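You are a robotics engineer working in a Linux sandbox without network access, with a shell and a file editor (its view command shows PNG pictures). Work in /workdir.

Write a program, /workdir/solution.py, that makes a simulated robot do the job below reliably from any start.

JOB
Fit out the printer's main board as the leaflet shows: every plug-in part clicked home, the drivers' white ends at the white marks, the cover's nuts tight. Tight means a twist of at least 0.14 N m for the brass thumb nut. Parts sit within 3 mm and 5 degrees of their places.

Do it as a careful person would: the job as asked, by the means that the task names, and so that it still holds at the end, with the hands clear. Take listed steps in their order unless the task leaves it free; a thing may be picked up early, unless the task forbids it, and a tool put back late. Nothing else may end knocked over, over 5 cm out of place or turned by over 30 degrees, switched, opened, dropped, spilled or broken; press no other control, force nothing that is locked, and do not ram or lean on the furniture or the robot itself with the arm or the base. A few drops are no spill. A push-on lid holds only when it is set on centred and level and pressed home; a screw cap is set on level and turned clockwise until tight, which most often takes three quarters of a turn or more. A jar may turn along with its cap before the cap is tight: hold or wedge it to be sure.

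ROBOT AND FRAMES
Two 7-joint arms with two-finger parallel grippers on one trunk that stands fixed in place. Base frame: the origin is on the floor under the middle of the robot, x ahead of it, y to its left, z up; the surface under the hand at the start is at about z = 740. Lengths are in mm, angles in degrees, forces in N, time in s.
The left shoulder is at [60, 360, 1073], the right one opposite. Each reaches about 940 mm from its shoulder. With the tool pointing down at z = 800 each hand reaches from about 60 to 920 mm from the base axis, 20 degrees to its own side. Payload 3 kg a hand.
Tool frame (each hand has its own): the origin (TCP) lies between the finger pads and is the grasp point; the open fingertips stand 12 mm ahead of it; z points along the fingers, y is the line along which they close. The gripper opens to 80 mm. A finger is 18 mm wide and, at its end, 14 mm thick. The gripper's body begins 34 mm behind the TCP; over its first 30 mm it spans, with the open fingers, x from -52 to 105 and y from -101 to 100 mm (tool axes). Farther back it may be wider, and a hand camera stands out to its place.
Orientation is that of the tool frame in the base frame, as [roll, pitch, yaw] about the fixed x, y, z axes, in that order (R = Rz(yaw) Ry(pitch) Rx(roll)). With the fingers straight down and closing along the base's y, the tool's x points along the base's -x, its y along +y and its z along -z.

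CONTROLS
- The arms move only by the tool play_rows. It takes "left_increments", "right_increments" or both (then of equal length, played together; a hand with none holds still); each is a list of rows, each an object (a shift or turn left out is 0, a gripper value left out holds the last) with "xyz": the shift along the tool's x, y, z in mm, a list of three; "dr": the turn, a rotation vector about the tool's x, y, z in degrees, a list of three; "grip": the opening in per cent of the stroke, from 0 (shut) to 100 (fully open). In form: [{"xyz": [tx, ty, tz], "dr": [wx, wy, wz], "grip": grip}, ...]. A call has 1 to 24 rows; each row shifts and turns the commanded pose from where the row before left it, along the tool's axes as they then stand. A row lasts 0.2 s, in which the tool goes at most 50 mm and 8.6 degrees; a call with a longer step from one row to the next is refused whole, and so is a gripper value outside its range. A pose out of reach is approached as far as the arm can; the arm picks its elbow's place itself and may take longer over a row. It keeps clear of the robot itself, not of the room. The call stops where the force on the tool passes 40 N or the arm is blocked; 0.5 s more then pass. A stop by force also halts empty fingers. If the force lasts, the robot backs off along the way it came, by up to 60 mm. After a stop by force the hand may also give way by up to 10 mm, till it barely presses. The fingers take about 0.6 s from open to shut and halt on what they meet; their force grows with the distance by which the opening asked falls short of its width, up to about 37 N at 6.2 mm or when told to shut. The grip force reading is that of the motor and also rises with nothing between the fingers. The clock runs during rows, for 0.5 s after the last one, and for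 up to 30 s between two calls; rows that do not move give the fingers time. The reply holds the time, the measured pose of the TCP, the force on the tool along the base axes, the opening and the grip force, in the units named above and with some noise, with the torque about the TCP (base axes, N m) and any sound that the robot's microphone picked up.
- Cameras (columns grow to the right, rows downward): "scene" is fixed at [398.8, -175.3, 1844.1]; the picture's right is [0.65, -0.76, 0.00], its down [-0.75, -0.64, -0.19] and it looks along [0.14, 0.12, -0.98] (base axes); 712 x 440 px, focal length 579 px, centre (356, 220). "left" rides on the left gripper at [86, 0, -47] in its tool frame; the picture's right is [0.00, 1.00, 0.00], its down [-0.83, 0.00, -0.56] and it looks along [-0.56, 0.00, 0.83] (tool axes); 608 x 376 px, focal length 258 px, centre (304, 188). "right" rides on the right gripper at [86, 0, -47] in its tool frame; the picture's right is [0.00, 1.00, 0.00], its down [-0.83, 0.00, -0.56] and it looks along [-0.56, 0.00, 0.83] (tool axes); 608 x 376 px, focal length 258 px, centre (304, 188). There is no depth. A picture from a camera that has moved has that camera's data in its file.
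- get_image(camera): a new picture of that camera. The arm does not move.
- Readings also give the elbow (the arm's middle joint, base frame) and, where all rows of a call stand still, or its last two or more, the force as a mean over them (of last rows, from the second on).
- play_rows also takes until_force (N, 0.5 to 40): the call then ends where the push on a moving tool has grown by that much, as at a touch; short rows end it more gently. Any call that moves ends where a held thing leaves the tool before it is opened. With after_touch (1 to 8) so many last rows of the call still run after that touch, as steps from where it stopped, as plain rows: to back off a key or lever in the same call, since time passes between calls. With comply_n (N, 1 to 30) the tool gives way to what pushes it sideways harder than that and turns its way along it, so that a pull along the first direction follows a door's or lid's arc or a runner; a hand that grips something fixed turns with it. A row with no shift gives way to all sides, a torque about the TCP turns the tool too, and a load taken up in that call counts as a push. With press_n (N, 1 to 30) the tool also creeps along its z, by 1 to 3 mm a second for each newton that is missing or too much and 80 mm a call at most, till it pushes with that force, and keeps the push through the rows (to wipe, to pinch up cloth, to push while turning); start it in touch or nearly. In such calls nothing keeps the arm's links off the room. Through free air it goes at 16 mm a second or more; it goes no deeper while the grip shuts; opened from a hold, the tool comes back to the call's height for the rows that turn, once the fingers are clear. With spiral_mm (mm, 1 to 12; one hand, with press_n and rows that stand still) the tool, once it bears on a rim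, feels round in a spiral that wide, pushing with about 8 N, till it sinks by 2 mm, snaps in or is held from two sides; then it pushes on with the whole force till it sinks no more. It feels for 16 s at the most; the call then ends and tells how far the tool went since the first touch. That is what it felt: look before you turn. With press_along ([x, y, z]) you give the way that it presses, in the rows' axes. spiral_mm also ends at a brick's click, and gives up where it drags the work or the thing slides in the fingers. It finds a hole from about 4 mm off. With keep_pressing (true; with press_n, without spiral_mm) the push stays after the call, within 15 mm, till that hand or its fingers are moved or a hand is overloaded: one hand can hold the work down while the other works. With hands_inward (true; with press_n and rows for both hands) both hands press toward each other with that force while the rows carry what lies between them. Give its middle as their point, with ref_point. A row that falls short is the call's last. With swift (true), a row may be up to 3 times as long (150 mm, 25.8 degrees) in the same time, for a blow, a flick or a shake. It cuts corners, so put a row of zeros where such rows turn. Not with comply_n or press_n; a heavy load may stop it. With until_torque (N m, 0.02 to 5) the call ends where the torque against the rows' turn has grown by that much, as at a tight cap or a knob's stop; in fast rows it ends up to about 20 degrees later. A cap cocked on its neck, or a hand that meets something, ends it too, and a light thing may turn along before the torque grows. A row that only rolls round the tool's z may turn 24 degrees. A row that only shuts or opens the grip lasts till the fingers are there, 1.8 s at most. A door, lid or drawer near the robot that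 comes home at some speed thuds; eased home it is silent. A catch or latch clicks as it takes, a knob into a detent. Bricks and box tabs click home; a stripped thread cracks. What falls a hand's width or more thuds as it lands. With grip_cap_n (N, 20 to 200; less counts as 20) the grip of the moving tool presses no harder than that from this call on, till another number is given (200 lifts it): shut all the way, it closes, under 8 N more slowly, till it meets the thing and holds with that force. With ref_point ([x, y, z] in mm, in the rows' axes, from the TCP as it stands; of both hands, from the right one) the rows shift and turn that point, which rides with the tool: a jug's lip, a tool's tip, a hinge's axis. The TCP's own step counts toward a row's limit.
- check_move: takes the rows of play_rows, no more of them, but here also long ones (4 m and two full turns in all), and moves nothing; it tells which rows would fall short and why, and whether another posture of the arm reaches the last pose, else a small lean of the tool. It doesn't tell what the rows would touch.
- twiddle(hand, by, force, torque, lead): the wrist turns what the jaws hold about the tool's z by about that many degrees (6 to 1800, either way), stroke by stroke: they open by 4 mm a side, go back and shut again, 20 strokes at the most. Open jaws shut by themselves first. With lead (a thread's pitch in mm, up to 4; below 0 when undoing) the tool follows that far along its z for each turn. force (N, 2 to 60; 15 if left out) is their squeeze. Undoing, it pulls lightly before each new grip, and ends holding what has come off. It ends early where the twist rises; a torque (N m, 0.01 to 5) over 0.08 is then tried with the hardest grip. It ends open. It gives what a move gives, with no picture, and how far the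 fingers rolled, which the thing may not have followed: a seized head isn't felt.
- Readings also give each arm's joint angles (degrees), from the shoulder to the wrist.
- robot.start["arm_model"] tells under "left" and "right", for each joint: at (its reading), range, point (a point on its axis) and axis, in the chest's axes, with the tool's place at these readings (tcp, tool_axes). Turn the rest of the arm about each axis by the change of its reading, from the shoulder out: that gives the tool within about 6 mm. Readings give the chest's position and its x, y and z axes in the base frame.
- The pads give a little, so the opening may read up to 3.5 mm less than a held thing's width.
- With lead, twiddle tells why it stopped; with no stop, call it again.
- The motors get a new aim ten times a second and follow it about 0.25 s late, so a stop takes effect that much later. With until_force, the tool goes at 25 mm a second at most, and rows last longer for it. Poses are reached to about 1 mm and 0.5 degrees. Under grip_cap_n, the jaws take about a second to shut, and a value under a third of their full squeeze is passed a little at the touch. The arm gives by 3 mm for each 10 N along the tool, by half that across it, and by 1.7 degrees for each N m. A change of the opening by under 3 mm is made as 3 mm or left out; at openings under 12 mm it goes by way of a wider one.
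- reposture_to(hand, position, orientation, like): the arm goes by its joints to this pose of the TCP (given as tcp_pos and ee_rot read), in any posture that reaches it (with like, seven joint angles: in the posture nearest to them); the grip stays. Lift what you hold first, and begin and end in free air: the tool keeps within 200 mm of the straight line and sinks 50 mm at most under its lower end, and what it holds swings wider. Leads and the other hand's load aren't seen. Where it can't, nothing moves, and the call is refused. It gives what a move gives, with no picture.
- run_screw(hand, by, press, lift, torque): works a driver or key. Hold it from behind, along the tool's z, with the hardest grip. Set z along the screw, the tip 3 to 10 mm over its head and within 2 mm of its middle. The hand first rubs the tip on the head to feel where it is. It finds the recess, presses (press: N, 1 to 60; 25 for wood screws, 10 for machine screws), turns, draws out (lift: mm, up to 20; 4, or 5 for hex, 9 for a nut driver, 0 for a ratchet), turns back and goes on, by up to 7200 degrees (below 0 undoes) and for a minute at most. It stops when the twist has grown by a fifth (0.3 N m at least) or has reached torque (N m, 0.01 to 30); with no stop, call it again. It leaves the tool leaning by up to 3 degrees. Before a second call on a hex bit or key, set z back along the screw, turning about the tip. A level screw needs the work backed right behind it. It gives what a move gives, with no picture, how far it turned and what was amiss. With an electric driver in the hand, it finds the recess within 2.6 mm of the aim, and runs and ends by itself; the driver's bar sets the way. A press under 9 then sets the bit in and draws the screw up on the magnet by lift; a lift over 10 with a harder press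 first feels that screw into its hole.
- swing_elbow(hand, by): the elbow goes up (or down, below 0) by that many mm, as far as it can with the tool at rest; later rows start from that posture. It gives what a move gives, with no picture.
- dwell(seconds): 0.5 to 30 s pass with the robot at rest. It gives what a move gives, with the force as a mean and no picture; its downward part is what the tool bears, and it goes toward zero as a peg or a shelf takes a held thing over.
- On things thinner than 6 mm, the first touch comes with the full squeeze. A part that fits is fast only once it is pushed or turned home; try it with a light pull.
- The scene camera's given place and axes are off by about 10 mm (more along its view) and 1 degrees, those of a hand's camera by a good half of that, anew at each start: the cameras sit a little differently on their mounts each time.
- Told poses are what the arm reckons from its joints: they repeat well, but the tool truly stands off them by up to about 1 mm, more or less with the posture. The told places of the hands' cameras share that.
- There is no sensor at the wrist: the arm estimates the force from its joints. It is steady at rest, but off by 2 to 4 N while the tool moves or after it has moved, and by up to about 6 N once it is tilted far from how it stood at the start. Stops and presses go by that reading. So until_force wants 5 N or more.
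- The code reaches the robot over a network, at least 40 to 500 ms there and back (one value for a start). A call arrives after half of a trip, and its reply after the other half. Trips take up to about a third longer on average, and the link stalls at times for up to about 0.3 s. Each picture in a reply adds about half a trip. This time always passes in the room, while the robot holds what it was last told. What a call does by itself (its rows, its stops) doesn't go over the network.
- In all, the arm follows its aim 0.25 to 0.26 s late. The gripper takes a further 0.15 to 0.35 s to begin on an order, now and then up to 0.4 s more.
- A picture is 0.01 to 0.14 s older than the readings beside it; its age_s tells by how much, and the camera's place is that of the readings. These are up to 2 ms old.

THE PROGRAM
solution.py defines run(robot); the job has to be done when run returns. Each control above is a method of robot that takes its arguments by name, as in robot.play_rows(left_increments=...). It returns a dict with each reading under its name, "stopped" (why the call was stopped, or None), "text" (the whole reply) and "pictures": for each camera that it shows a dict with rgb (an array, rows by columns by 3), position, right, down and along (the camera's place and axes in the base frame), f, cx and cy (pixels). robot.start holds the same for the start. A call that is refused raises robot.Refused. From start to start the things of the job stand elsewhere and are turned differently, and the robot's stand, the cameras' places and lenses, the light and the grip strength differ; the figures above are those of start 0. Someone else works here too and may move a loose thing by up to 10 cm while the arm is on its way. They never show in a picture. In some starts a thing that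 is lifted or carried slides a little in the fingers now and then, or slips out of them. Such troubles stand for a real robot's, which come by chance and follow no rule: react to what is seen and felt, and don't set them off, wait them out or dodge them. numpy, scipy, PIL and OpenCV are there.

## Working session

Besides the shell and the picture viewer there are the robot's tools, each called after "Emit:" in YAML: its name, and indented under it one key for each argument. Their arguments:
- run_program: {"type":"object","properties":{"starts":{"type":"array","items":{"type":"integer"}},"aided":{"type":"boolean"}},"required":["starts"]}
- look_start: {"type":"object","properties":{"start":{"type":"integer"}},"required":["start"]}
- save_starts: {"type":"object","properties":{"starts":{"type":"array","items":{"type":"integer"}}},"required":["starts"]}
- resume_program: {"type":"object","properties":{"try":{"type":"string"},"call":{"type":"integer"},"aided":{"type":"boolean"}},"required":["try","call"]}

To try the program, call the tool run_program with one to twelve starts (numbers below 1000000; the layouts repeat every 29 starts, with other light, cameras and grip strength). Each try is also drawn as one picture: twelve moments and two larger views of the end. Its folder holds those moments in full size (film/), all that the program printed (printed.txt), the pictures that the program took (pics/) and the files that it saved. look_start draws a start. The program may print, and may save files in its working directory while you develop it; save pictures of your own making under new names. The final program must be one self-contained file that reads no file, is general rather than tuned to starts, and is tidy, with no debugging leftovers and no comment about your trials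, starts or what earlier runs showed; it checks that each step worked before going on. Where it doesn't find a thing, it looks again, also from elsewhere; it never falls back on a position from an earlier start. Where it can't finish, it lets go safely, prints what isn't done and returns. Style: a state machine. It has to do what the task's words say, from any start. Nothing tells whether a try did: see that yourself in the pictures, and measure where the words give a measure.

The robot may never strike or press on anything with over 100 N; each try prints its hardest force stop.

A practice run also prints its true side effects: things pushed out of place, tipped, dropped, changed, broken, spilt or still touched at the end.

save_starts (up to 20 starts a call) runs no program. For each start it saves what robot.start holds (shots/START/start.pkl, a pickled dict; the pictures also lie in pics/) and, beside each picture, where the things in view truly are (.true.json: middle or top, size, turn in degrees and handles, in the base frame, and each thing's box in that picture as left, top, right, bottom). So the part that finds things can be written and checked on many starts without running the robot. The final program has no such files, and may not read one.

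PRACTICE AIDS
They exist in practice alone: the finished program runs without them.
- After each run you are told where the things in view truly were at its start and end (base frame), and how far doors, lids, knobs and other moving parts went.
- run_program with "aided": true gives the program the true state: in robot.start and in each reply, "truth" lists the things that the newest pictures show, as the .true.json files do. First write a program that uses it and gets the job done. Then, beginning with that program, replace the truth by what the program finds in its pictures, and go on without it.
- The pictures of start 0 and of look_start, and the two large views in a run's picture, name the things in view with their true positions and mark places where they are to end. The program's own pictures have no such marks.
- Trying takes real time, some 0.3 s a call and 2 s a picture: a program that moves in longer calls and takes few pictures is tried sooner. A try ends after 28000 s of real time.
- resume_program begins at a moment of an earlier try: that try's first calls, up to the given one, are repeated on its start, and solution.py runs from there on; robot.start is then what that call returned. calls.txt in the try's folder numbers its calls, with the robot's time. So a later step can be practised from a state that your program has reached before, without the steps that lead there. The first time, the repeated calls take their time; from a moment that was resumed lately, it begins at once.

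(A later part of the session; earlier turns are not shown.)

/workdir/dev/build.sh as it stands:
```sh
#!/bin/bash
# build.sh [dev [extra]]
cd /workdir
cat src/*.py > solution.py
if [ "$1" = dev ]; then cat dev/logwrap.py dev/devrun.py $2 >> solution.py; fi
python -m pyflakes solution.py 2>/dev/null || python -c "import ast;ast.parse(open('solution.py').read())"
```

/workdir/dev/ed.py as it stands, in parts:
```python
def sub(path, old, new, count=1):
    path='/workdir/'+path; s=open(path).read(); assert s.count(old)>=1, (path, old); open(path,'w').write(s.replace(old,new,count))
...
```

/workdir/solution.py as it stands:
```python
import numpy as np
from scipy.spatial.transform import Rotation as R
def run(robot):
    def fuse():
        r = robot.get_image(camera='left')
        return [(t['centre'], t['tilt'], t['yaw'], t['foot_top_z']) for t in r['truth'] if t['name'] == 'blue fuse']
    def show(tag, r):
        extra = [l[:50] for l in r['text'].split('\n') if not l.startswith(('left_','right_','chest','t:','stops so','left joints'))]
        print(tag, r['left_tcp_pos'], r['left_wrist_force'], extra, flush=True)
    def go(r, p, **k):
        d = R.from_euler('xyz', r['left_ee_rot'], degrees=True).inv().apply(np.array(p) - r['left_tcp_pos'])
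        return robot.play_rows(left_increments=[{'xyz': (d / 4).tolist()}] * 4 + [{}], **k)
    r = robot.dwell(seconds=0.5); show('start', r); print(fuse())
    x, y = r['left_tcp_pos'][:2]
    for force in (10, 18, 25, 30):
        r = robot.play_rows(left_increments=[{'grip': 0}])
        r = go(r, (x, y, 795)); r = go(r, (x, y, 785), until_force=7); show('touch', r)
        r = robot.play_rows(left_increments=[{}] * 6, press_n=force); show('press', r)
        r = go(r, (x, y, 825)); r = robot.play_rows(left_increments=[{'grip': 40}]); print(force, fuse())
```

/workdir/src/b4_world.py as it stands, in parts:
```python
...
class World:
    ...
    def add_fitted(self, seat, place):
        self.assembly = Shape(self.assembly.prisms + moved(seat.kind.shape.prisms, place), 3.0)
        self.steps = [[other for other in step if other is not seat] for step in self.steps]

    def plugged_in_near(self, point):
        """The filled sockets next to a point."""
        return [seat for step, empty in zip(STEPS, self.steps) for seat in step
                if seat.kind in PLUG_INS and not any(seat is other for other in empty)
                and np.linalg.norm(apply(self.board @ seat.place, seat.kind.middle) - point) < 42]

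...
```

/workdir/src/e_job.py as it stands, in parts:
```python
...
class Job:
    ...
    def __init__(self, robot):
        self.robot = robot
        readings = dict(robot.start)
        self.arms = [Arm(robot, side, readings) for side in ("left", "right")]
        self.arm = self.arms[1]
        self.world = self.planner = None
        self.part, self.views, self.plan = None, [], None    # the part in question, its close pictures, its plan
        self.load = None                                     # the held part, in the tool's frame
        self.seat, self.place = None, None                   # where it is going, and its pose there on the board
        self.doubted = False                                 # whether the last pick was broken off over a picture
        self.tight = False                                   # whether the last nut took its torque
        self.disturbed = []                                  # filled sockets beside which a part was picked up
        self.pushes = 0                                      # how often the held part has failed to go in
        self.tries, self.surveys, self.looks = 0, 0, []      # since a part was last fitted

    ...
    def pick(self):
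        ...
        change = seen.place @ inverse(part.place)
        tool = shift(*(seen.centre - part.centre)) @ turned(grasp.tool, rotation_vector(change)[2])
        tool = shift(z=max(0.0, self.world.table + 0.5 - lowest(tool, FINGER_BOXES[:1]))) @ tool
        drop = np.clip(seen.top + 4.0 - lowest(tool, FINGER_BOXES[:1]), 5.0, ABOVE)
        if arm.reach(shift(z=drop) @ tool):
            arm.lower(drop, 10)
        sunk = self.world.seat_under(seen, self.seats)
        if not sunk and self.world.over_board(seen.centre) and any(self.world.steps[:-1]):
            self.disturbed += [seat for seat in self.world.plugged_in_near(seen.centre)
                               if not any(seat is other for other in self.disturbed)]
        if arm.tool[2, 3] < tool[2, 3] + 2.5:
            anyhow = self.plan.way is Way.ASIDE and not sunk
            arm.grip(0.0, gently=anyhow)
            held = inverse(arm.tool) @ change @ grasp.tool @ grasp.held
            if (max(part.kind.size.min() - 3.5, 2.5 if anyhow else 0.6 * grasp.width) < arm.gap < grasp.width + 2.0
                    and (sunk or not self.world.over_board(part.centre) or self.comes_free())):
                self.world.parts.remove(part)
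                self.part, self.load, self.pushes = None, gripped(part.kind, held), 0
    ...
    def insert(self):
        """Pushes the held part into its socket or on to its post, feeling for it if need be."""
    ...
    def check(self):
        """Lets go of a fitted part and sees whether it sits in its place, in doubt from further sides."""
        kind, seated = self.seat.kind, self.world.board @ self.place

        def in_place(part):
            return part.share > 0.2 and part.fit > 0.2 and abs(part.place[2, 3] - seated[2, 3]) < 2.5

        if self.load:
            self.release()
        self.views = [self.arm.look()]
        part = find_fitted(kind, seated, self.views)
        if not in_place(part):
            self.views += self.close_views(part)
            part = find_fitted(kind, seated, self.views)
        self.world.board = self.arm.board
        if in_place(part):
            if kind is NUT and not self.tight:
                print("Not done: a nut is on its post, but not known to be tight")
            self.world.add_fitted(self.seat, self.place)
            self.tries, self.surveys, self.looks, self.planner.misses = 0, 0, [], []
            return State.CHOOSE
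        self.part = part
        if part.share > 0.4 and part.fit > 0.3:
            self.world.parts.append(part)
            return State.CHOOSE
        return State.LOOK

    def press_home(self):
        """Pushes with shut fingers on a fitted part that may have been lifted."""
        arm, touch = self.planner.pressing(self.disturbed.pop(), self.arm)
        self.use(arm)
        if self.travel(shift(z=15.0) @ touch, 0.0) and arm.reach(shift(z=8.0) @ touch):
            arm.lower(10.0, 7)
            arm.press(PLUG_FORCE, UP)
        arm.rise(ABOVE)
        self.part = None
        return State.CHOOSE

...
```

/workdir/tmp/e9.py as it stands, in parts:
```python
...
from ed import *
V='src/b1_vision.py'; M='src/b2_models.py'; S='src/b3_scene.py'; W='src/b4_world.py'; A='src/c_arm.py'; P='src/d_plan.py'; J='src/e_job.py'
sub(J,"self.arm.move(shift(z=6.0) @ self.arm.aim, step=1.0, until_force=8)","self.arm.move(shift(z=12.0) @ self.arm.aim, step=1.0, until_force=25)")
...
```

```bash
cd /workdir && export OMP_NUM_THREADS=1 OPENBLAS_NUM_THREADS=1; grep -n "disturbed" src/*.py dev/*.py | cut -c1-170; python - <<'EOF'
import sys; sys.path.insert(0,'dev')
from ed import *
sub('src/e_job.py','''        self.disturbed = []                                  # filled sockets beside which a part was picked up
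''','''        self.to_press = []                                   # filled sockets whose part may stand high or askew
''')
sub('src/e_job.py','''            self.disturbed += [seat for seat in self.world.plugged_in_near(seen.centre)
                               if not any(seat is other for other in self.disturbed)]''','''            self.to_press += [seat for seat in self.world.plugged_in_near(seen.centre)
                              if not any(seat is other for other in self.to_press)]''')
sub('src/e_job.py','self.disturbed','self.to_press',9)
sub('src/e_job.py','''            self.world.add_fitted(self.seat, self.place)
''','''            if kind in FUSES:
                self.to_press.append(self.seat)
            self.world.add_fitted(self.seat, self.place)
''')
sub('src/e_job.py','''"""Pushes with shut fingers on a fitted part that may have been lifted."""''','''"""Pushes with shut fingers on a fuse, which can click in askew, or on a part that may have been lifted."""''')
EOF
sed -i 's/disturbed/to_press/g' dev/devrun.py dev/resume.py; cat src/b3_scene.py
```

```text
src/e_job.py:38:        self.disturbed = []                                  # filled sockets beside which a part was picked up
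src/e_job.py:186:        if self.disturbed and not self.world.strays():
src/e_job.py:251:            self.disturbed += [seat for seat in self.world.plugged_in_near(seen.centre)
src/e_job.py:252:                               if not any(seat is other for other in self.disturbed)]
src/e_job.py:416:        arm, touch = self.planner.pressing(self.disturbed.pop(), self.arm)
dev/peek.py:9:    seat = self.disturbed[-1]; c = (self.world.board @ seat.place)[:3, 3]


# ---------------------------------------------------------------------------------------------
# Finding things in pictures
# ---------------------------------------------------------------------------------------------

TABLE_ABOUT = 740.0
SEARCH_HEIGHTS, FAN_HEIGHTS = (4, 11, 18, 27, 36, 45, 55, 65, 75, 88), (20, 40, 60, 80)


def from_above(views, corner, size, z, cell, blur):
    """The mean evidence for each colour on a level plane, and the plane's points. Rows run along x."""
    x, y = np.meshgrid(*(corner[k] + np.arange(0, size[k], cell) for k in (0, 1)), indexing="ij")
    points = np.stack([x, y, np.full_like(x, z)], -1)
    total, seen = np.zeros(x.shape + (len(GAIN),), np.float32), np.zeros(x.shape, np.float32)
    for view in views:
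        cells = view.cells(points)
        total += view.evidence[cells]
        seen += view.clear[cells]
    mean = total / (np.maximum(seen, 2)[..., None] * (GAIN - CLAIM))
    return cv2.blur(mean, tuple(int(side / cell) // 2 * 2 + 1 for side in blur[::-1])), points


def highest(values, points):
    return points[np.unravel_index(np.argmax(values), values.shape)]


def seeing(views, point, count):
    """The views that have a point nearest to their middle."""
    return sorted(views, key=lambda view: np.linalg.norm(view.pixels(point) - view.centre))[:count]


def find_board(views):
    """The rough pose of the board, or None."""
    maps = [from_above(views, (300, -500), (700, 1000), TABLE_ABOUT + 8, 4.0, (side, side)) for side in (120, 230)]
    middle = highest((maps[0][0] - maps[1][0])[..., GREEN], maps[0][1]) + UP * (BOARD_HEIGHT - 8)
    views = seeing(views, middle, 2)
    place = shift(*middle)
    for yaws, reach, step in ((range(0, 180, 15), 32, 8), (range(0, 360, 180), 8, 4), (range(-9, 10, 3), 6, 3)):
        _, share, place = best_place(BOARD, [turned(place, yaw) for yaw in yaws], views, level_offsets(reach, step))
    return place if share > 0.4 else None


def pad_sightings(arm, views):
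    return [(view, PadLines(view.gap), lambda values: inverse(arm.mount @ nudge(values)), np.ones_like(view.clear))
            for view in views]


def calibrate_on_pads(arm, views):
    """Corrects the place of an arm's camera by where it sees the open fingers."""
    mean = cv2.GaussianBlur(np.mean([view.rgb.mean(2) for view in views], 0), (0, 0), 1.5)
    contrast = np.sqrt(np.hypot(*np.gradient(mean)))
    told, fits = arm.told_mount, []
    points = apply(inverse(told), PadLines(views[0].gap).edges[0][::5])
    for depths in np.arange(-30, 30, 1.5).reshape(8, -1):
        offsets = np.array([level_offsets(18, 0.9) + UP * depth for depth in depths])
        scores = [View.sample(contrast, views[0].pixels(points - layer[:, None], np.eye(4))).sum(1) for layer in offsets]
        arm.mount = told @ shift(*highest(np.array(scores), offsets))
        values, fit = fit_edges(pad_sightings(arm, views), [2, 2, 2, 0.01, 0.01, 0.3], (5.0, 3.0, 2.0))
        fits.append((fit, arm.mount @ nudge(values)))
    arm.mount = max(fits, key=lambda result: result[0])[1]


def calibrate_on_board(arm, views, board):
    """Corrects the aim of an arm's camera; returns the board's pose as this arm reckons it, and the fit."""
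    for steps in ((4, 4, 2, 2), (1, 1, 0.5)):
        board = climb(BOARD, board, views, np.eye(3), steps)
        board = best_place(BOARD, [turned(board, yaw) for yaw in range(-4, 5)], views, level_offsets(1, 1))[2]

    def board_before(view):
        return lambda values: inverse(view.camera @ nudge(values)) @ board @ shift(*values[6:9]) @ turn(z=values[9])

    sightings = [(view, BOARD, board_before(view), view.clear) for view in views] + pad_sightings(arm, views)
    values, share = fit_edges(sightings, [2, 2, 2, 1, 1, 1, 5, 5, 5, 2], (7.0, 5.0, 4.0, 3.0, 2.0, 2.0))
    arm.mount = arm.mount @ nudge(values)
    return board @ shift(*values[6:9]) @ turn(z=values[9]), share


def fit_place(shape, place, views, spreads, reaches, masks=None):
    """Shifts a shape along, and turns it about, the base's axes till its edges fit. Gives its pose and the fit."""
    middle = apply(place, shape.corners).mean(0)

    def moved_by(values):
        return shift(*middle) @ nudge(values) @ shift(*-middle) @ place

    def before(view):
        to_camera = inverse(view.camera)
        return lambda values: to_camera @ moved_by(values)

    masks = masks or [view.clear for view in views]
    values, share = fit_edges([(view, shape, before(view), mask) for view, mask in zip(views, masks)], spreads, reaches)
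    return moved_by(values), share


def find_leaflet(views, board):
    """The pose of the leaflet, or None. Behind the board, the table ends at the white margin of its foot."""
    votes, points = from_above(views, board[:2, 3] + (80, -350), (260, 700), board[2, 3] - BOARD_HEIGHT, 2.0, (2, 2))
    pale, middle = votes[..., PALE], np.array(votes.shape[1::-1]) / 2
    lines = []
    for yaw in np.arange(-15.0, 15.1, 0.5):
        to_level = cv2.getRotationMatrix2D(tuple(middle), -yaw, 1.0)
        level = cv2.warpAffine(pale, to_level, pale.shape[::-1], borderMode=cv2.BORDER_REPLICATE)
        bands = cv2.blur(level, (211, 5))
        steps = bands[5:] - bands[:-5]
        row, column = np.unravel_index(steps.argmax(), steps.shape)
        foot = cv2.invertAffineTransform(to_level) @ (column, row + 2.5, 1)
        lines.append((steps[row, column], yaw, points[0, 0] + 2.0 * np.r_[foot[::-1], 0]))
    step, yaw, foot = max(lines, key=lambda line: line[0])
    return shift(*foot) @ turn(z=yaw) @ LEAFLET_LEAN if step > 0.5 else None


def find_tray(views, board):
    """The pose of the tray, which lies to the left of the board, or None."""
    level = board[2, 3] - BOARD_HEIGHT
    votes, points = from_above(views, board[:2, 3] + (-200, 100), (400, 400), level + 6, 4.0, (100, 170))
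    place = at_height(shift(*highest(votes[..., PALE], points)), level)
    views = seeing(views, place[:3, 3], 4)
    for yaws, reach, step in ((range(-40, 41, 10), 24, 8), (range(-6, 7, 2), 6, 3)):
        _, share, place = best_place(TRAY, [turned(place, yaw) for yaw in yaws], views, level_offsets(reach, step))
    return fit_place(TRAY, place, views, [4, 4, 0.1, 0.01, 0.01, 3], (5.0, 3.0, 2.0))[0] if share > 0.3 else None


class Part:
    """A loose part where it was last seen."""

    def __init__(self, kind, place, score=0.0, share=1.0, fit=0.0):
        self.kind, self.place, self.score, self.share, self.fit = kind, place, score, share, fit

    @property
    def centre(self):
        return apply(self.place, self.kind.middle)

    @property
    def bottom(self):
        return apply(self.place, self.kind.shape.corners)[:, 2].min()

    @property
    def top(self):
        return apply(self.place, self.kind.shape.corners)[:, 2].max()

    @property
    def upright(self):
        return self.place[2, 2] > 0.8

    @property
    def certain(self):
        """Whether colours and edges leave no doubt about its pose."""
        return self.share > 0.75 and self.fit > 0.55

    def lies_like(self, other):
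        """Whether another part of the kind has about the same pose."""
        cosines = np.diag(inverse(self.place) @ other.place)[:3]
        along = abs(cosines[2]) if self.kind is SLEEVE else cosines[2]
        across = {0: 1.0, 180: abs(cosines[0]), 360: cosines[0]}[self.kind.period]
        return min(along, across) > 0.94 and np.linalg.norm(self.centre - other.centre) < 4.0

    def moved(self, change):
        """The part shifted by a pose's position and turned by its rotation about its own middle."""
        return Part(self.kind, shift(*self.centre) @ change @ shift(*-self.centre) @ self.place)

    def levelled(self):
        """The part turned on to its nearest face, and the angle of that turn."""
        if self.kind.period or abs(self.place[2, 2]) > 0.7:
            axis = np.argmax(abs(self.place[2, :3]))
            upward = self.place[:3, axis] * np.sign(self.place[2, axis])
        else:
            upward = unit(UP - self.place[2, 2] * self.place[:3, 2])
        lean = np.degrees(np.arccos(min(upward[2], 1.0)))
        return self.moved(turn(*lean * unit(np.cross(upward, UP)))), lean

    def on_floor(self, floor):
        """The part as it comes to rest at a height."""
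        level = self.levelled()[0]
        return level.moved(shift(z=floor - level.bottom))

    def stances(self):
        """The poses that the part cannot be told apart in. Lying, a round part has its y level."""
        if self.kind.period:
            return [self.place @ turn(z=angle) for angle in range(0, 360, self.kind.period)]
        if abs(self.place[2, 2]) > 0.7:
            return [self.place @ turn(z=angle) for angle in range(0, 360, 15)]
        place = self.place @ turn(z=heading(self.place[2]))
        ends = [place] + [place @ shift(z=self.kind.size[2]) @ turn(x=180)] * (self.kind is SLEEVE)
        return [end @ turn(z=angle) for end in ends for angle in (0, 180)]


def resting(kind, rotation, point):
    """The pose of a part that is turned in a given way and rests on a point."""
    place = rotation @ shift(*-kind.middle)
    return shift(*point) @ shift(z=-apply(place, kind.shape.corners)[:, 2].min()) @ place


def guesses(kinds, views, point, all_rests):
    """Poses of parts resting near a point, the one that suits the colours best first."""
    found = []
    for kind in kinds:
        for rest in kind.rests if all_rests else kind.rests[:2]:
            period = kind.period if rest[2, 2] ** 2 > 0.5 else 180 if kind is SLEEVE else 360
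            for first in range(0, max(period, 1), 90):
                places = [resting(kind, turn(z=yaw) @ rest, point) for yaw in range(first, first + 90, 18 if period else 90)]
                score, share, place = best_place(kind.rough, places, views, level_offsets(8, 2.7))
                found.append((score, kind, period, place))
    parts = []
    for _, kind, period, place in sorted(found, key=lambda item: -item[0])[:8]:
        options = [(climb(kind.rough, shift(z=rise) @ place, views, np.eye(3)[:2], (2.0, 2.0, 1.0)), 1 - 0.03 * rise)
                   for rise in (0, 3, 6)]
        place, trust = max(options, key=lambda option: agreement(kind.rough, option[0], views)[0] * option[1])
        middle = shift(*apply(place, kind.middle))
        places = [middle @ turn(z=yaw) @ inverse(middle) @ place for yaw in (range(-12, 13, 6) if period else (0,))]
        score, share, place = best_place(kind.shape, places, views, level_offsets(1.0, 1.0))
        parts.append(Part(kind, place, score * trust, share))
    return sorted(parts, key=lambda part: -part.score)


def tumbled(kinds, views, point, colour, floor, count):
    """Unlike poses of parts that lie anyhow at a point, the one that suits the colours best first."""
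    parts = []
    for kind in kinds:
        unlike = []
        for place in tumble(kind.rough, views, point, colour, floor):
            part = Part(kind, place)
            if len(unlike) < count and not any(part.lies_like(other) for other in unlike):
                score, most = agreement(kind.shape, place, views)
                unlike.append(Part(kind, place, score[0], score[0] / most[0]))
        parts += unlike
    return sorted(parts, key=lambda part: -part.score)


def settle(part, views, world):
    """Fits a part to the edges of close pictures; one that lies about flat on its floor is laid on it."""
    kind = part.kind
    place, fit = fit_place(kind.shape, part.place, views, [3, 3, 3, 6, 6, 10], (5.0, 4.0, 3.0, 2.0, 2.0))
    level, lean = Part(kind, place).levelled()
    height = world.clearance(level)
    for drop, leeway in ((height, 0.1), (0.0, 1.0)) if lean < 12.0 and abs(height) < 4.0 else ():
        flat, flat_fit = fit_place(kind.shape, shift(z=-drop) @ level.place, views, [2, 2, leeway, 0.001, 0.001, 5],
                                   (3.0, 2.0, 2.0))
        if flat_fit > fit - 0.12:
            place, fit = flat, flat_fit
            break
    score, most = agreement(kind.shape, place, views)
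    height, lean = world.clearance(Part(kind, place)), Part(kind, place).levelled()[1]
    doubt = np.interp(height, (-5.0, -1.5, 1.0, 6.0), (0.6, 0.0, 0.0, 0.1)) + 0.05 * (lean > 6.0)
    return Part(kind, place, score[0] * (0.3 + fit) * (1 - doubt), score[0] / most[0], fit)


def find_small_parts(views, corner, size, world, all_rests):
    """The small parts in a rectangle of the table, roughly placed. The views' evidence is used up."""
    maps = [from_above(views, corner, size, world.table + height, 3.0, (9, 9)) for height in SEARCH_HEIGHTS]
    votes, points = (np.array(values) for values in zip(*maps))
    votes[(points[..., 2] > world.ceiling_at(points)) | ~world.in_work_area(points)] = -1.0
    found = []
    for colour in filter(world.kinds_of, (RED, ORANGE, YELLOW, GREEN, BLUE, VIOLET)):
        layer = cv2.GaussianBlur(votes[..., colour].max(0), (0, 0), 1.0)
        peaks = (layer > (0.0 if colour == VIOLET else 0.12)) & (layer == cv2.dilate(layer, np.ones((7, 7), np.uint8)))
        for row, column in np.argwhere(peaks):
            point = highest(votes[:, row, column, colour], points[:, row, column])
            kinds, near, floor = world.kinds_of(colour), seeing(views, point, 3), world.floor_at(point)
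            options = guesses(kinds, near, np.r_[point[:2], floor], all_rests or colour == VIOLET)[:1]
            if options[0].share < 0.6:
                options += tumbled(kinds, near, point, colour, floor, 1)
            found.append(max(options, key=lambda option: option.score))
    parts = []
    for part in sorted(found, key=lambda part: -part.share):
        if share_of(part.kind.shape, part.place, seeing(views, part.centre, 3)) > 0.3 and world.in_work_area(part.centre):
            parts.append(part)
            for view in views:
                view.cover_up(part)
    return parts


def examine(part, views, world):
    """The exact kind and pose of a roughly known small part."""
    kinds, floor = world.kinds_of(part.kind.colour), world.floor_at(part.centre)

    def best_of(options):
        return [settle(option, views, world) for option in options if option.score >= 0.6 * abs(options[0].score)]

    found = best_of(guesses(kinds, views, np.r_[part.centre[:2], floor], True))
    if not found or not max(found, key=lambda option: option.score).certain:
        found += best_of(tumbled(kinds, views, part.centre, part.kind.colour, floor, 8))
    return max(found, key=lambda option: option.score, default=None)


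def find_cover(views, corner, size, world):
    """The cover in a rectangle of the table, or None. Its fan shows the place, its clear plate the turn."""
    maps = [from_above(views, corner, size, world.table + height, 4.0, (side, side))
            for height in FAN_HEIGHTS for side in (36, 80)]
    votes, points = (np.array(values) for values in zip(*maps))
    votes, points = (votes[::2] - votes[1::2])[..., DARK], points[::2]
    point = highest(votes * (world.in_work_area(points) & (world.over_board(points) | (points[..., 2] < world.table + 50))), points)
    views = seeing(views, point, 3)

    def fitted(place, spreads, angles):
        fits = [fit_place(COVER.shape, place @ turn(z=angle), views, spreads, (8.0, 5.0, 3.0, 2.0, 2.0)) for angle in angles]
        return [Part(COVER, place, share=share_of(COVER.shape, place, views), fit=fit) for place, fit in fits]

    places = [shift(*point[:2], world.table) @ turn(z=yaw) for yaw in range(0, 90, 6)]
    flat = best_place(COVER.rough, places, views, level_offsets(12, 2))[2]
    options = fitted(flat, [3, 3, 0.3, 0.001, 0.001, 5], (-5, 0, 5, 85, 90, 95))
    if max(option.fit for option in options) < 0.6:
        for place in tumble(COVER.rough, views, point, DARK, world.table, 0.75)[:6]:
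            place = fit_place(FAN, place, views, [3, 3, 3, 6, 6, 6], (5.0, 4.0, 3.0, 2.0, 2.0))[0]
            options += fitted(place, [2, 2, 2, 3, 3, 3], (0, 90))
    cover = max(options, key=lambda option: option.fit + 0.5 * option.share)
    return cover if cover.share > 0.3 and cover.fit > 0.2 else None


def gripped(kind, held):
    """A part in the tool's frame, after the pads have squared and centred it."""
    sideways = turn(x=90)
    place = inverse(sideways) @ Part(kind, sideways @ held).levelled()[0].place
    points = apply(place, kind.shape.points)
    between = points[(abs(points[:, 0]) < 9.0) & (points[:, 2] < max(11.0, points[:, 2].min() + 1)), 1]
    return Part(kind, shift(y=-(between.min() + between.max()) / 2) @ place if len(between) else place)


def find_in_hand(load, view):
    """A held part, in the tool's frame, as the hand's camera shows it. It may have slid or swung between the pads."""
    kind, to_camera = load.kind, inverse(view.arm.mount)
    options = []
    for slide, swing in [(slide, 0) for slide in (0, -3, 3, 6, 9)] + list(itertools.product((0, 4), (-25, -10, 10, 25))):
        def slid(values):
            return shift(*values[:3]) @ shift(z=7) @ turn(y=swing + values[3]) @ shift(z=slide - 7) @ load.place

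        spreads = [0.3, 0.3, 2, 4] if swing else [0.01, 0.3, 1.5, 0.01]
        values, fit = fit_edges([(view, kind.shape, lambda values: to_camera @ slid(values), view.clear)], spreads)
        part = Part(kind, slid(values), share=share_of(kind.shape, view.tool @ slid(values), [view]), fit=fit)
        doubt = 0.02 * abs(slide + values[2]) + (0.25 if swing else 0.08 if slide else 0.0)
        if not swing or abs(swing + values[3]) > 6.0:
            options.append((part.fit + max(part.share, 0.5) - doubt, part))
    return max(options, key=lambda option: option[0])[1]


def find_offered(part, views, giver):
    """A part in the fingers of one hand as the other hand's camera shows it."""
    masks = [view.clear * view.without_fingers(giver.tool, giver.gap) for view in views]
    place, fit = fit_place(part.kind.shape, part.place, views, [1.5, 1.5, 1.5, 4, 1, 1], (6.0, 4.0, 3.0, 2.0, 2.0), masks)
    return Part(part.kind, place, share=share_of(part.kind.shape, place, views), fit=fit)


def find_board_again(world, view, load):
    """The pose of the board as a close picture shows it past a held part."""
    mask = view.clear * ~view.silhouette(load.kind.shape.prisms, view.tool @ load.place, 3)
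    return fit_place(world.assembly, world.board, [view], [1, 1, 0.02, 0.001, 0.001, 0.02], (4.0, 3.0, 2.0), [mask])[0]


def find_fitted(kind, place, views):
    """A part at or above its seat, as pictures show it."""
    options = []
    for rise in (0, 4, 7, 10):
        found, fit = fit_place(kind.shape, shift(z=rise) @ place, views, [0.3, 0.3, 0.7, 0.1, 0.1, 0.1], (3.0, 2.0, 2.0))
        options.append((Part(kind, found, share=share_of(kind.shape, found, views), fit=fit), 0.15 * (rise != 0)))
    return max(options, key=lambda option: option[0].fit + option[0].share - option[1])[0]
```

```bash
cd /workdir && dev/build.sh dev dev/drops.py
```

```text
(no output)
```

Emit:
run_program:
  starts: [49,50,51,53,54,55,56,74]
  aided: true

```text
start 49: the program ran to its end; ended at 3658 s after 1501 calls; force stops 1, the hardest at 40 N; side effects: none; picture: runs/040_start49/film.png
truly, at the start (base frame, mm): spacer sleeve middle [456.0, 51.0, 760.0], turned 127.0 degrees; spacer sleeve middle [650.0, 353.0, 760.0], turned -90.0 degrees; spacer sleeve middle [891.0, 266.0, 760.0], turned -41.0 degrees; spacer sleeve middle [583.0, -144.0, 746.0], turned -164.0 degrees; fan cover middle [697.0, -284.0, 752.0], turned -68.0 degrees; motor driver middle [506.0, 334.0, 751.0], turned -154.0 degrees; motor driver middle [628.0, 227.0, 751.0], turned -88.0 degrees; motor driver middle [459.0, 203.0, 751.0], turned -49.0 degrees; motor driver middle [514.0, 62.0, 751.0], turned -117.0 degrees; motor driver middle [488.0, 102.0, 751.0], turned -23.0 degrees; terminal block middle [805.0, -34.0, 751.0], turned 86.0 degrees; terminal block middle [740.0, -29.0, 751.0], turned 41.0 degrees; red fuse middle [605.0, 275.0, 743.0], turned -76.0 degrees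; blue fuse middle [795.0, 56.0, 743.0], turned -134.0 degrees; yellow relay middle [523.0, 7.0, 753.0], turned 53.0 degrees; brass thumb nut middle [651.0, 317.0, 748.0], turned -63.0 degrees
truly, at the end (base frame, mm): spacer sleeve middle [580.0, 56.0, 776.0], turned 82.0 degrees; spacer sleeve middle [680.0, -95.0, 776.0], turned -140.0 degrees; spacer sleeve middle [580.0, -95.0, 776.0], turned 42.0 degrees; fan cover middle [630.0, -20.0, 808.0], turned -90.0 degrees; motor driver middle [650.0, -76.0, 767.0], turned -90.0 degrees; motor driver middle [650.0, -48.0, 767.0], turned -90.0 degrees; motor driver middle [650.0, -20.0, 767.0], turned -90.0 degrees; terminal block middle [602.0, 4.0, 768.0], turned 90.0 degrees; terminal block middle [602.0, 32.0, 768.0], turned 90.0 degrees; red fuse middle [602.0, -23.0, 765.0], turned -90.0 degrees; yellow relay middle [602.0, -70.0, 769.0], turned 90.0 degrees; brass thumb nut middle [580.0, -95.0, 808.0], turned 43.0 degrees; brass thumb nut middle [580.0, 55.0, 808.0], turned 84.0 degrees; clamp knob middle [605.0, -634.0, 843.0], turned -90.0 degrees; new pinion middle [590.0, -540.0, 753.0], turned -78.0 degrees; stripped pinion middle [605.0, -670.0, 811.0], turned -90.0 degrees
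real 4358 cpu 569 calls 1501

start 50: the program ran to its end; ended at 1056 s after 503 calls; force stops 0; side effects: none; picture: runs/040_start50/film.png
truly, at the start (base frame, mm): spacer sleeve middle [534.0, 0.0, 760.0], turned 1.0 degrees; spacer sleeve middle [604.0, 200.0, 760.0], turned -177.0 degrees; spacer sleeve middle [824.0, 205.0, 760.0], turned 72.0 degrees; spacer sleeve middle [655.0, 71.0, 760.0], turned 49.0 degrees; fan cover middle [682.0, -317.0, 752.0], turned -150.0 degrees; motor driver middle [635.0, 271.0, 751.0], turned 65.0 degrees; motor driver middle [519.0, 222.0, 751.0], turned 148.0 degrees; motor driver middle [382.0, 52.0, 751.0], turned -70.0 degrees; motor driver middle [429.0, -35.0, 751.0], turned -102.0 degrees; motor driver middle [617.0, 44.0, 751.0], turned -40.0 degrees; terminal block middle [502.0, -263.0, 751.0], turned -174.0 degrees; terminal block middle [480.0, -169.0, 751.0], turned -127.0 degrees; red fuse middle [662.0, 123.0, 743.0], turned -44.0 degrees; blue fuse middle [460.0, 57.0, 743.0], turned 110.0 degrees; yellow relay middle [518.0, -210.0, 753.0], turned 148.0 degrees; brass thumb nut middle [755.0, 248.0, 748.0], turned -105.0 degrees
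truly, at the end (base frame, mm): spacer sleeve middle [534.0, 0.0, 760.0], turned 1.0 degrees; spacer sleeve middle [604.0, 200.0, 760.0], turned -177.0 degrees; spacer sleeve middle [824.0, 205.0, 760.0], turned 72.0 degrees; spacer sleeve middle [655.0, 71.0, 760.0], turned 49.0 degrees; fan cover middle [682.0, -317.0, 752.0], turned -150.0 degrees; motor driver middle [650.0, -120.0, 767.0], turned -89.0 degrees; motor driver middle [650.0, -176.0, 767.0], turned -90.0 degrees; motor driver middle [650.0, -64.0, 767.0], turned -90.0 degrees; motor driver middle [650.0, -92.0, 767.0], turned -90.0 degrees; motor driver middle [650.0, -148.0, 767.0], turned -90.0 degrees; terminal block middle [502.0, -263.0, 751.0], turned -174.0 degrees; terminal block middle [480.0, -169.0, 751.0], turned -127.0 degrees; red fuse middle [597.0, -133.0, 766.0], turned 91.0 degrees; blue fuse middle [602.0, -142.0, 765.0], turned 90.0 degrees; yellow relay middle [602.0, -170.0, 769.0], turned 90.0 degrees; brass thumb nut middle [755.0, 248.0, 748.0], turned -105.0 degrees
Not done: 1 x red fuse
Not done: 2 x terminal block
Not done: 4 x sleeve
Not done: 1 x cover
Not done: 4 x nut
real 1235 cpu 203 calls 503

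start 51: the program ran to its end; ended at 2319 s after 1020 calls; force stops 0; side effects: none; picture: runs/040_start51/film.png
truly, at the start (base frame, mm): spacer sleeve middle [911.0, 194.0, 760.0], turned -161.0 degrees; spacer sleeve middle [378.0, 66.0, 760.0], turned -109.0 degrees; spacer sleeve middle [503.0, 104.0, 760.0], turned -55.0 degrees; spacer sleeve middle [537.0, 110.0, 760.0], turned 73.0 degrees; fan cover middle [685.0, -311.0, 752.0], turned 27.0 degrees; motor driver middle [565.0, 178.0, 751.0], turned -10.0 degrees; motor driver middle [450.0, 190.0, 751.0], turned 39.0 degrees; motor driver middle [351.0, 23.0, 751.0], turned -48.0 degrees; motor driver middle [398.0, -8.0, 751.0], turned -78.0 degrees; motor driver middle [505.0, 39.0, 751.0], turned -87.0 degrees; terminal block middle [394.0, -153.0, 751.0], turned 128.0 degrees; terminal block middle [521.0, -87.0, 751.0], turned -93.0 degrees; red fuse middle [507.0, -44.0, 743.0], turned -113.0 degrees; blue fuse middle [669.0, 91.0, 746.0], turned -1.0 degrees; yellow relay middle [483.0, -203.0, 753.0], turned 76.0 degrees; brass thumb nut middle [577.0, 231.0, 748.0], turned -62.0 degrees
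truly, at the end (base frame, mm): spacer sleeve middle [378.0, 66.0, 760.0], turned -109.0 degrees; spacer sleeve middle [503.0, 104.0, 760.0], turned -55.0 degrees; spacer sleeve middle [537.0, 110.0, 760.0], turned 73.0 degrees; fan cover middle [685.0, -311.0, 752.0], turned 27.0 degrees; motor driver middle [650.0, -92.0, 767.0], turned -91.0 degrees; motor driver middle [650.0, -64.0, 767.0], turned -90.0 degrees; motor driver middle [650.0, -120.0, 767.0], turned -90.0 degrees; motor driver middle [650.0, -176.0, 767.0], turned -89.0 degrees; motor driver middle [650.0, -148.0, 767.0], turned -90.0 degrees; terminal block middle [581.0, -100.0, 767.0], turned 94.0 degrees; terminal block middle [602.0, -96.0, 769.0], turned -90.0 degrees; red fuse middle [602.0, -123.0, 765.0], turned -90.0 degrees; blue fuse middle [602.0, -142.0, 765.0], turned 90.0 degrees; yellow relay middle [602.0, -170.0, 769.0], turned 90.0 degrees; brass thumb nut middle [577.0, 231.0, 748.0], turned -62.0 degrees; brass thumb nut middle [627.0, 165.0, 748.0], turned 12.0 degrees
Not done: 2 x terminal block
Not done: 4 x sleeve
Not done: 1 x cover
Not done: 4 x nut
real 2597 cpu 545 calls 1020

start 53: the program ran to its end; ended at 2907 s after 986 calls; force stops 0; side effects: none; picture: runs/040_start53/film.png
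truly, at the start (base frame, mm): spacer sleeve middle [432.0, 32.0, 760.0], turned -70.0 degrees; spacer sleeve middle [544.0, 162.0, 760.0], turned 169.0 degrees; spacer sleeve middle [597.0, -6.0, 746.0], turned -100.0 degrees; spacer sleeve middle [716.0, 278.0, 760.0], turned -2.0 degrees; fan cover middle [643.0, -395.0, 752.0], turned 2.0 degrees; motor driver middle [503.0, 226.0, 751.0], turned 102.0 degrees; motor driver middle [427.0, 187.0, 751.0], turned -16.0 degrees; motor driver middle [430.0, 83.0, 751.0], turned -44.0 degrees; motor driver middle [625.0, 158.0, 751.0], turned 23.0 degrees; motor driver middle [529.0, -33.0, 751.0], turned -164.0 degrees; terminal block middle [473.0, -161.0, 751.0], turned -45.0 degrees; terminal block middle [780.0, -98.0, 751.0], turned 101.0 degrees; red fuse middle [628.0, 347.0, 743.0], turned -81.0 degrees; blue fuse middle [735.0, -83.0, 743.0], turned 85.0 degrees; yellow relay middle [759.0, -138.0, 753.0], turned 4.0 degrees; brass thumb nut middle [593.0, 251.0, 748.0], turned 53.0 degrees
truly, at the end (base frame, mm): spacer sleeve middle [580.0, -45.0, 776.0], turned 95.0 degrees; spacer sleeve middle [681.0, -45.0, 776.0], turned -136.0 degrees; spacer sleeve middle [680.0, -195.0, 776.0], turned 28.0 degrees; spacer sleeve middle [580.0, -195.0, 776.0], turned -118.0 degrees; fan cover middle [630.0, -120.0, 808.0], turned 90.0 degrees; motor driver middle [650.0, -176.0, 767.0], turned -90.0 degrees; motor driver middle [650.0, -63.0, 767.0], turned -90.0 degrees; motor driver middle [650.0, -120.0, 767.0], turned -90.0 degrees; motor driver middle [650.0, -148.0, 767.0], turned -90.0 degrees; terminal block middle [602.0, -96.0, 768.0], turned -90.0 degrees; terminal block middle [602.0, -68.0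, 768.0], turned 90.0 degrees; red fuse middle [602.0, -123.0, 765.0], turned -90.0 degrees; blue fuse middle [602.0, -142.0, 765.0], turned 90.0 degrees; yellow relay middle [602.0, -170.0, 769.0], turned 90.0 degrees; brass thumb nut middle [680.0, -45.0, 808.0], turned 55.0 degrees; brass thumb nut middle [580.0, -195.0, 808.0], turned -142.0 degrees
real 3588 cpu 293 calls 986

start 54: the program ran to its end; ended at 2568 s after 948 calls; force stops 0; side effects: none; picture: runs/040_start54/film.png
truly, at the start (base frame, mm): spacer sleeve middle [438.0, -15.0, 760.0], turned -33.0 degrees; spacer sleeve middle [747.0, -127.0, 760.0], turned -71.0 degrees; spacer sleeve middle [512.0, 49.0, 760.0], turned 97.0 degrees; spacer sleeve middle [695.0, 48.0, 746.0], turned 9.0 degrees; fan cover middle [743.0, -323.0, 752.0], turned -78.0 degrees; motor driver middle [595.0, 361.0, 751.0], turned 104.0 degrees; motor driver middle [590.0, 249.0, 751.0], turned -35.0 degrees; motor driver middle [507.0, 184.0, 751.0], turned 43.0 degrees; motor driver middle [503.0, 126.0, 751.0], turned -92.0 degrees; motor driver middle [566.0, 132.0, 751.0], turned 63.0 degrees; terminal block middle [480.0, -157.0, 751.0], turned -41.0 degrees; terminal block middle [452.0, -243.0, 751.0], turned 67.0 degrees; red fuse middle [751.0, -87.0, 743.0], turned -153.0 degrees; blue fuse middle [449.0, 47.0, 743.0], turned -26.0 degrees; yellow relay middle [516.0, -273.0, 753.0], turned -177.0 degrees; brass thumb nut middle [551.0, 300.0, 748.0], turned -171.0 degrees
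truly, at the end (base frame, mm): spacer sleeve middle [580.0, -145.0, 776.0], turned 50.0 degrees; spacer sleeve middle [681.0, -145.0, 776.0], turned -179.0 degrees; spacer sleeve middle [680.0, 5.0, 776.0], turned 151.0 degrees; spacer sleeve middle [580.0, 6.0, 776.0], turned -89.0 degrees; fan cover middle [630.0, -69.0, 808.0], turned -90.0 degrees; motor driver middle [650.0, -98.0, 767.0], turned -90.0 degrees; motor driver middle [650.0, -42.0, 767.0], turned -89.0 degrees; motor driver middle [650.0, -14.0, 767.0], turned -90.0 degrees; motor driver middle [650.0, -126.0, 767.0], turned -90.0 degrees; motor driver middle [650.0, -70.0, 767.0], turned -91.0 degrees; terminal block middle [602.0, -18.0, 768.0], turned -90.0 degrees; terminal block middle [602.0, -46.0, 768.0], turned 90.0 degrees; red fuse middle [602.0, -73.0, 765.0], turned 90.0 degrees; blue fuse middle [602.0, -92.0, 765.0], turned -90.0 degrees; yellow relay middle [602.0, -120.0, 769.0], turned -90.0 degrees; brass thumb nut middle [580.0, -145.0, 808.0], turned 139.0 degrees
real 3166 cpu 247 calls 948

start 55: the program ran to its end; ended at 2968 s after 1251 calls; force stops 2, the hardest at 40 N; side effects: none; picture: runs/040_start55/film.png
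truly, at the start (base frame, mm): spacer sleeve middle [594.0, 133.0, 760.0], turned 164.0 degrees; spacer sleeve middle [842.0, 298.0, 760.0], turned 22.0 degrees; spacer sleeve middle [801.0, -72.0, 760.0], turned -161.0 degrees; spacer sleeve middle [727.0, 347.0, 760.0], turned -5.0 degrees; fan cover middle [618.0, -269.0, 752.0], turned 136.0 degrees; motor driver middle [558.0, 310.0, 751.0], turned 48.0 degrees; motor driver middle [450.0, 237.0, 751.0], turned 18.0 degrees; motor driver middle [537.0, 88.0, 751.0], turned -66.0 degrees; motor driver middle [454.0, 119.0, 751.0], turned -88.0 degrees; motor driver middle [498.0, 3.0, 751.0], turned -159.0 degrees; terminal block middle [453.0, -32.0, 751.0], turned -107.0 degrees; terminal block middle [357.0, -141.0, 751.0], turned 104.0 degrees; red fuse middle [509.0, 251.0, 743.0], turned -165.0 degrees; blue fuse middle [454.0, 173.0, 743.0], turned -88.0 degrees; yellow relay middle [760.0, 5.0, 753.0], turned -23.0 degrees; brass thumb nut middle [670.0, 414.0, 748.0], turned -139.0 degrees
truly, at the end (base frame, mm): spacer sleeve middle [681.0, 55.0, 776.0], turned -165.0 degrees; spacer sleeve middle [580.0, 55.0, 776.0], turned 117.0 degrees; spacer sleeve middle [580.0, -95.0, 776.0], turned -74.0 degrees; fan cover middle [630.0, -19.0, 808.0], turned 90.0 degrees; motor driver middle [650.0, -20.0, 767.0], turned -90.0 degrees; motor driver middle [650.0, 36.0, 767.0], turned -89.0 degrees; motor driver middle [650.0, -48.0, 767.0], turned -90.0 degrees; motor driver middle [650.0, 8.0, 767.0], turned -89.0 degrees; motor driver middle [650.0, -76.0, 767.0], turned -91.0 degrees; terminal block middle [602.0, 32.0, 768.0], turned 90.0 degrees; terminal block middle [602.0, 4.0, 768.0], turned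 89.0 degrees; red fuse middle [602.0, -23.0, 765.0], turned -90.0 degrees; blue fuse middle [602.0, -42.0, 765.0], turned -90.0 degrees; yellow relay middle [602.0, -70.0, 769.0], turned -90.0 degrees; brass thumb nut middle [580.0, -95.0, 808.0], turned 17.0 degrees; brass thumb nut middle [680.0, -95.0, 808.0], turned -5.0 degrees
real 3474 cpu 245 calls 1251

start 56: the program ran to its end; ended at 3267 s after 1221 calls; force stops 0; side effects: none; picture: runs/040_start56/film.png
truly, at the start (base frame, mm): spacer sleeve middle [479.0, 96.0, 760.0], turned 179.0 degrees; spacer sleeve middle [423.0, -49.0, 760.0], turned 0.0 degrees; spacer sleeve middle [552.0, 71.0, 760.0], turned 70.0 degrees; spacer sleeve middle [522.0, 150.0, 760.0], turned 111.0 degrees; fan cover middle [632.0, -433.0, 752.0], turned -172.0 degrees; motor driver middle [434.0, 62.0, 751.0], turned -166.0 degrees; motor driver middle [488.0, -41.0, 751.0], turned -67.0 degrees; motor driver middle [640.0, -25.0, 751.0], turned -83.0 degrees; motor driver middle [427.0, -100.0, 751.0], turned 168.0 degrees; motor driver middle [588.0, -17.0, 751.0], turned 160.0 degrees; terminal block middle [512.0, -202.0, 751.0], turned 3.0 degrees; terminal block middle [454.0, -385.0, 751.0], turned -174.0 degrees; red fuse middle [714.0, 183.0, 743.0], turned 179.0 degrees; blue fuse middle [824.0, 72.0, 743.0], turned 126.0 degrees; yellow relay middle [726.0, -289.0, 753.0], turned 165.0 degrees; brass thumb nut middle [627.0, 108.0, 748.0], turned 108.0 degrees
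truly, at the end (base frame, mm): spacer sleeve middle [580.0, -95.0, 776.0], turned -15.0 degrees; spacer sleeve middle [680.0, -244.0, 776.0], turned -164.0 degrees; spacer sleeve middle [580.0, -245.0, 776.0], turned -33.0 degrees; spacer sleeve middle [681.0, -95.0, 776.0], turned 174.0 degrees; fan cover middle [631.0, -169.0, 808.0], turned -90.0 degrees; motor driver middle [650.0, -226.0, 767.0], turned -91.0 degrees; motor driver middle [650.0, -198.0, 767.0], turned -90.0 degrees; motor driver middle [650.0, -170.0, 767.0], turned -90.0 degrees; motor driver middle [650.0, -114.0, 767.0], turned -91.0 degrees; terminal block middle [602.0, -118.0, 768.0], turned -90.0 degrees; terminal block middle [602.0, -146.0, 768.0], turned -91.0 degrees; red fuse middle [602.0, -173.0, 765.0], turned 90.0 degrees; blue fuse middle [602.0, -192.0, 765.0], turned -90.0 degrees; yellow relay middle [602.0, -220.0, 769.0], turned -90.0 degrees; brass thumb nut middle [580.0, -245.0, 808.0], turned -113.0 degrees; brass thumb nut middle [680.0, -245.0, 808.0], turned -76.0 degrees
real 3914 cpu 420 calls 1221

start 74: the program ran to its end; ended at 3310 s after 1245 calls; force stops 0; side effects: none; picture: runs/040_start74/film.png
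truly, at the start (base frame, mm): spacer sleeve middle [537.0, 0.0, 760.0], turned -37.0 degrees; spacer sleeve middle [695.0, -21.0, 760.0], turned 31.0 degrees; spacer sleeve middle [612.0, -27.0, 760.0], turned 146.0 degrees; spacer sleeve middle [807.0, -105.0, 760.0], turned 49.0 degrees; fan cover middle [706.0, -547.0, 752.0], turned -108.0 degrees; motor driver middle [482.0, 108.0, 751.0], turned 69.0 degrees; motor driver middle [505.0, 55.0, 751.0], turned -145.0 degrees; motor driver middle [612.0, 32.0, 751.0], turned -82.0 degrees; motor driver middle [501.0, -34.0, 751.0], turned 170.0 degrees; motor driver middle [548.0, -101.0, 751.0], turned -45.0 degrees; terminal block middle [511.0, -252.0, 751.0], turned -3.0 degrees; terminal block middle [446.0, -455.0, 751.0], turned -138.0 degrees; red fuse middle [580.0, 161.0, 743.0], turned 42.0 degrees; blue fuse middle [855.0, -277.0, 743.0], turned 48.0 degrees; yellow relay middle [692.0, -399.0, 753.0], turned -83.0 degrees; brass thumb nut middle [610.0, 109.0, 748.0], turned -83.0 degrees
truly, at the end (base frame, mm): spacer sleeve middle [730.0, -245.0, 776.0], turned -92.0 degrees; spacer sleeve middle [630.0, -245.0, 776.0], turned -13.0 degrees; spacer sleeve middle [630.0, -95.0, 776.0], turned 72.0 degrees; spacer sleeve middle [731.0, -95.0, 776.0], turned -17.0 degrees; fan cover middle [680.0, -169.0, 808.0], turned -90.0 degrees; motor driver middle [700.0, -198.0, 767.0], turned -90.0 degrees; motor driver middle [700.0, -170.0, 767.0], turned -90.0 degrees; motor driver middle [700.0, -114.0, 767.0], turned -90.0 degrees; motor driver middle [700.0, -226.0, 767.0], turned -91.0 degrees; terminal block middle [652.0, -118.0, 768.0], turned 90.0 degrees; terminal block middle [652.0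, -146.0, 768.0], turned -90.0 degrees; red fuse middle [652.0, -173.0, 765.0], turned 90.0 degrees; blue fuse middle [652.0, -192.0, 765.0], turned -89.0 degrees; yellow relay middle [652.0, -220.0, 769.0], turned -90.0 degrees; brass thumb nut middle [630.0, -95.0, 808.0], turned 46.0 degrees; brass thumb nut middle [730.0, -245.0, 808.0], turned -4.0 degrees
Not done: 1 x nut
real 3668 cpu 396 calls 1245
```

```bash
cd /workdir; ls; ls dev src; wc -l src/*; ls -d 0* | head -100 | tr '\n' ' '
```

```text
cases
dev
pics
runs
shots
solution.py
src
src_023
start0
tmp
dev:
ba0.py
base0.py
base1.py
base2.py
build.sh
calls.py
cams0.py
cases.py
collect1.py
devrun.py
dims.py
drops.py
ed.py
exp1.py
exp2.py
exp3.py
exphead.py
final.py
inhand_cases.py
logs.py
logwrap.py
mkresume.py
mont.py
odd.py
peek.py
resume.py
show.py
tinhand.py
tlook.py
tr.py
tsurvey.py
vis.py
vis0.py

src:
a_base.py
b1_vision.py
b2_models.py
b3_scene.py
b4_world.py
c_arm.py
d_plan.py
e_job.py
    86 src/a_base.py
   371 src/b1_vision.py
   114 src/b2_models.py
   354 src/b3_scene.py
   154 src/b4_world.py
   189 src/c_arm.py
   345 src/d_plan.py
   452 src/e_job.py
  2065 totalls: cannot access '0*': No such file or directory
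```

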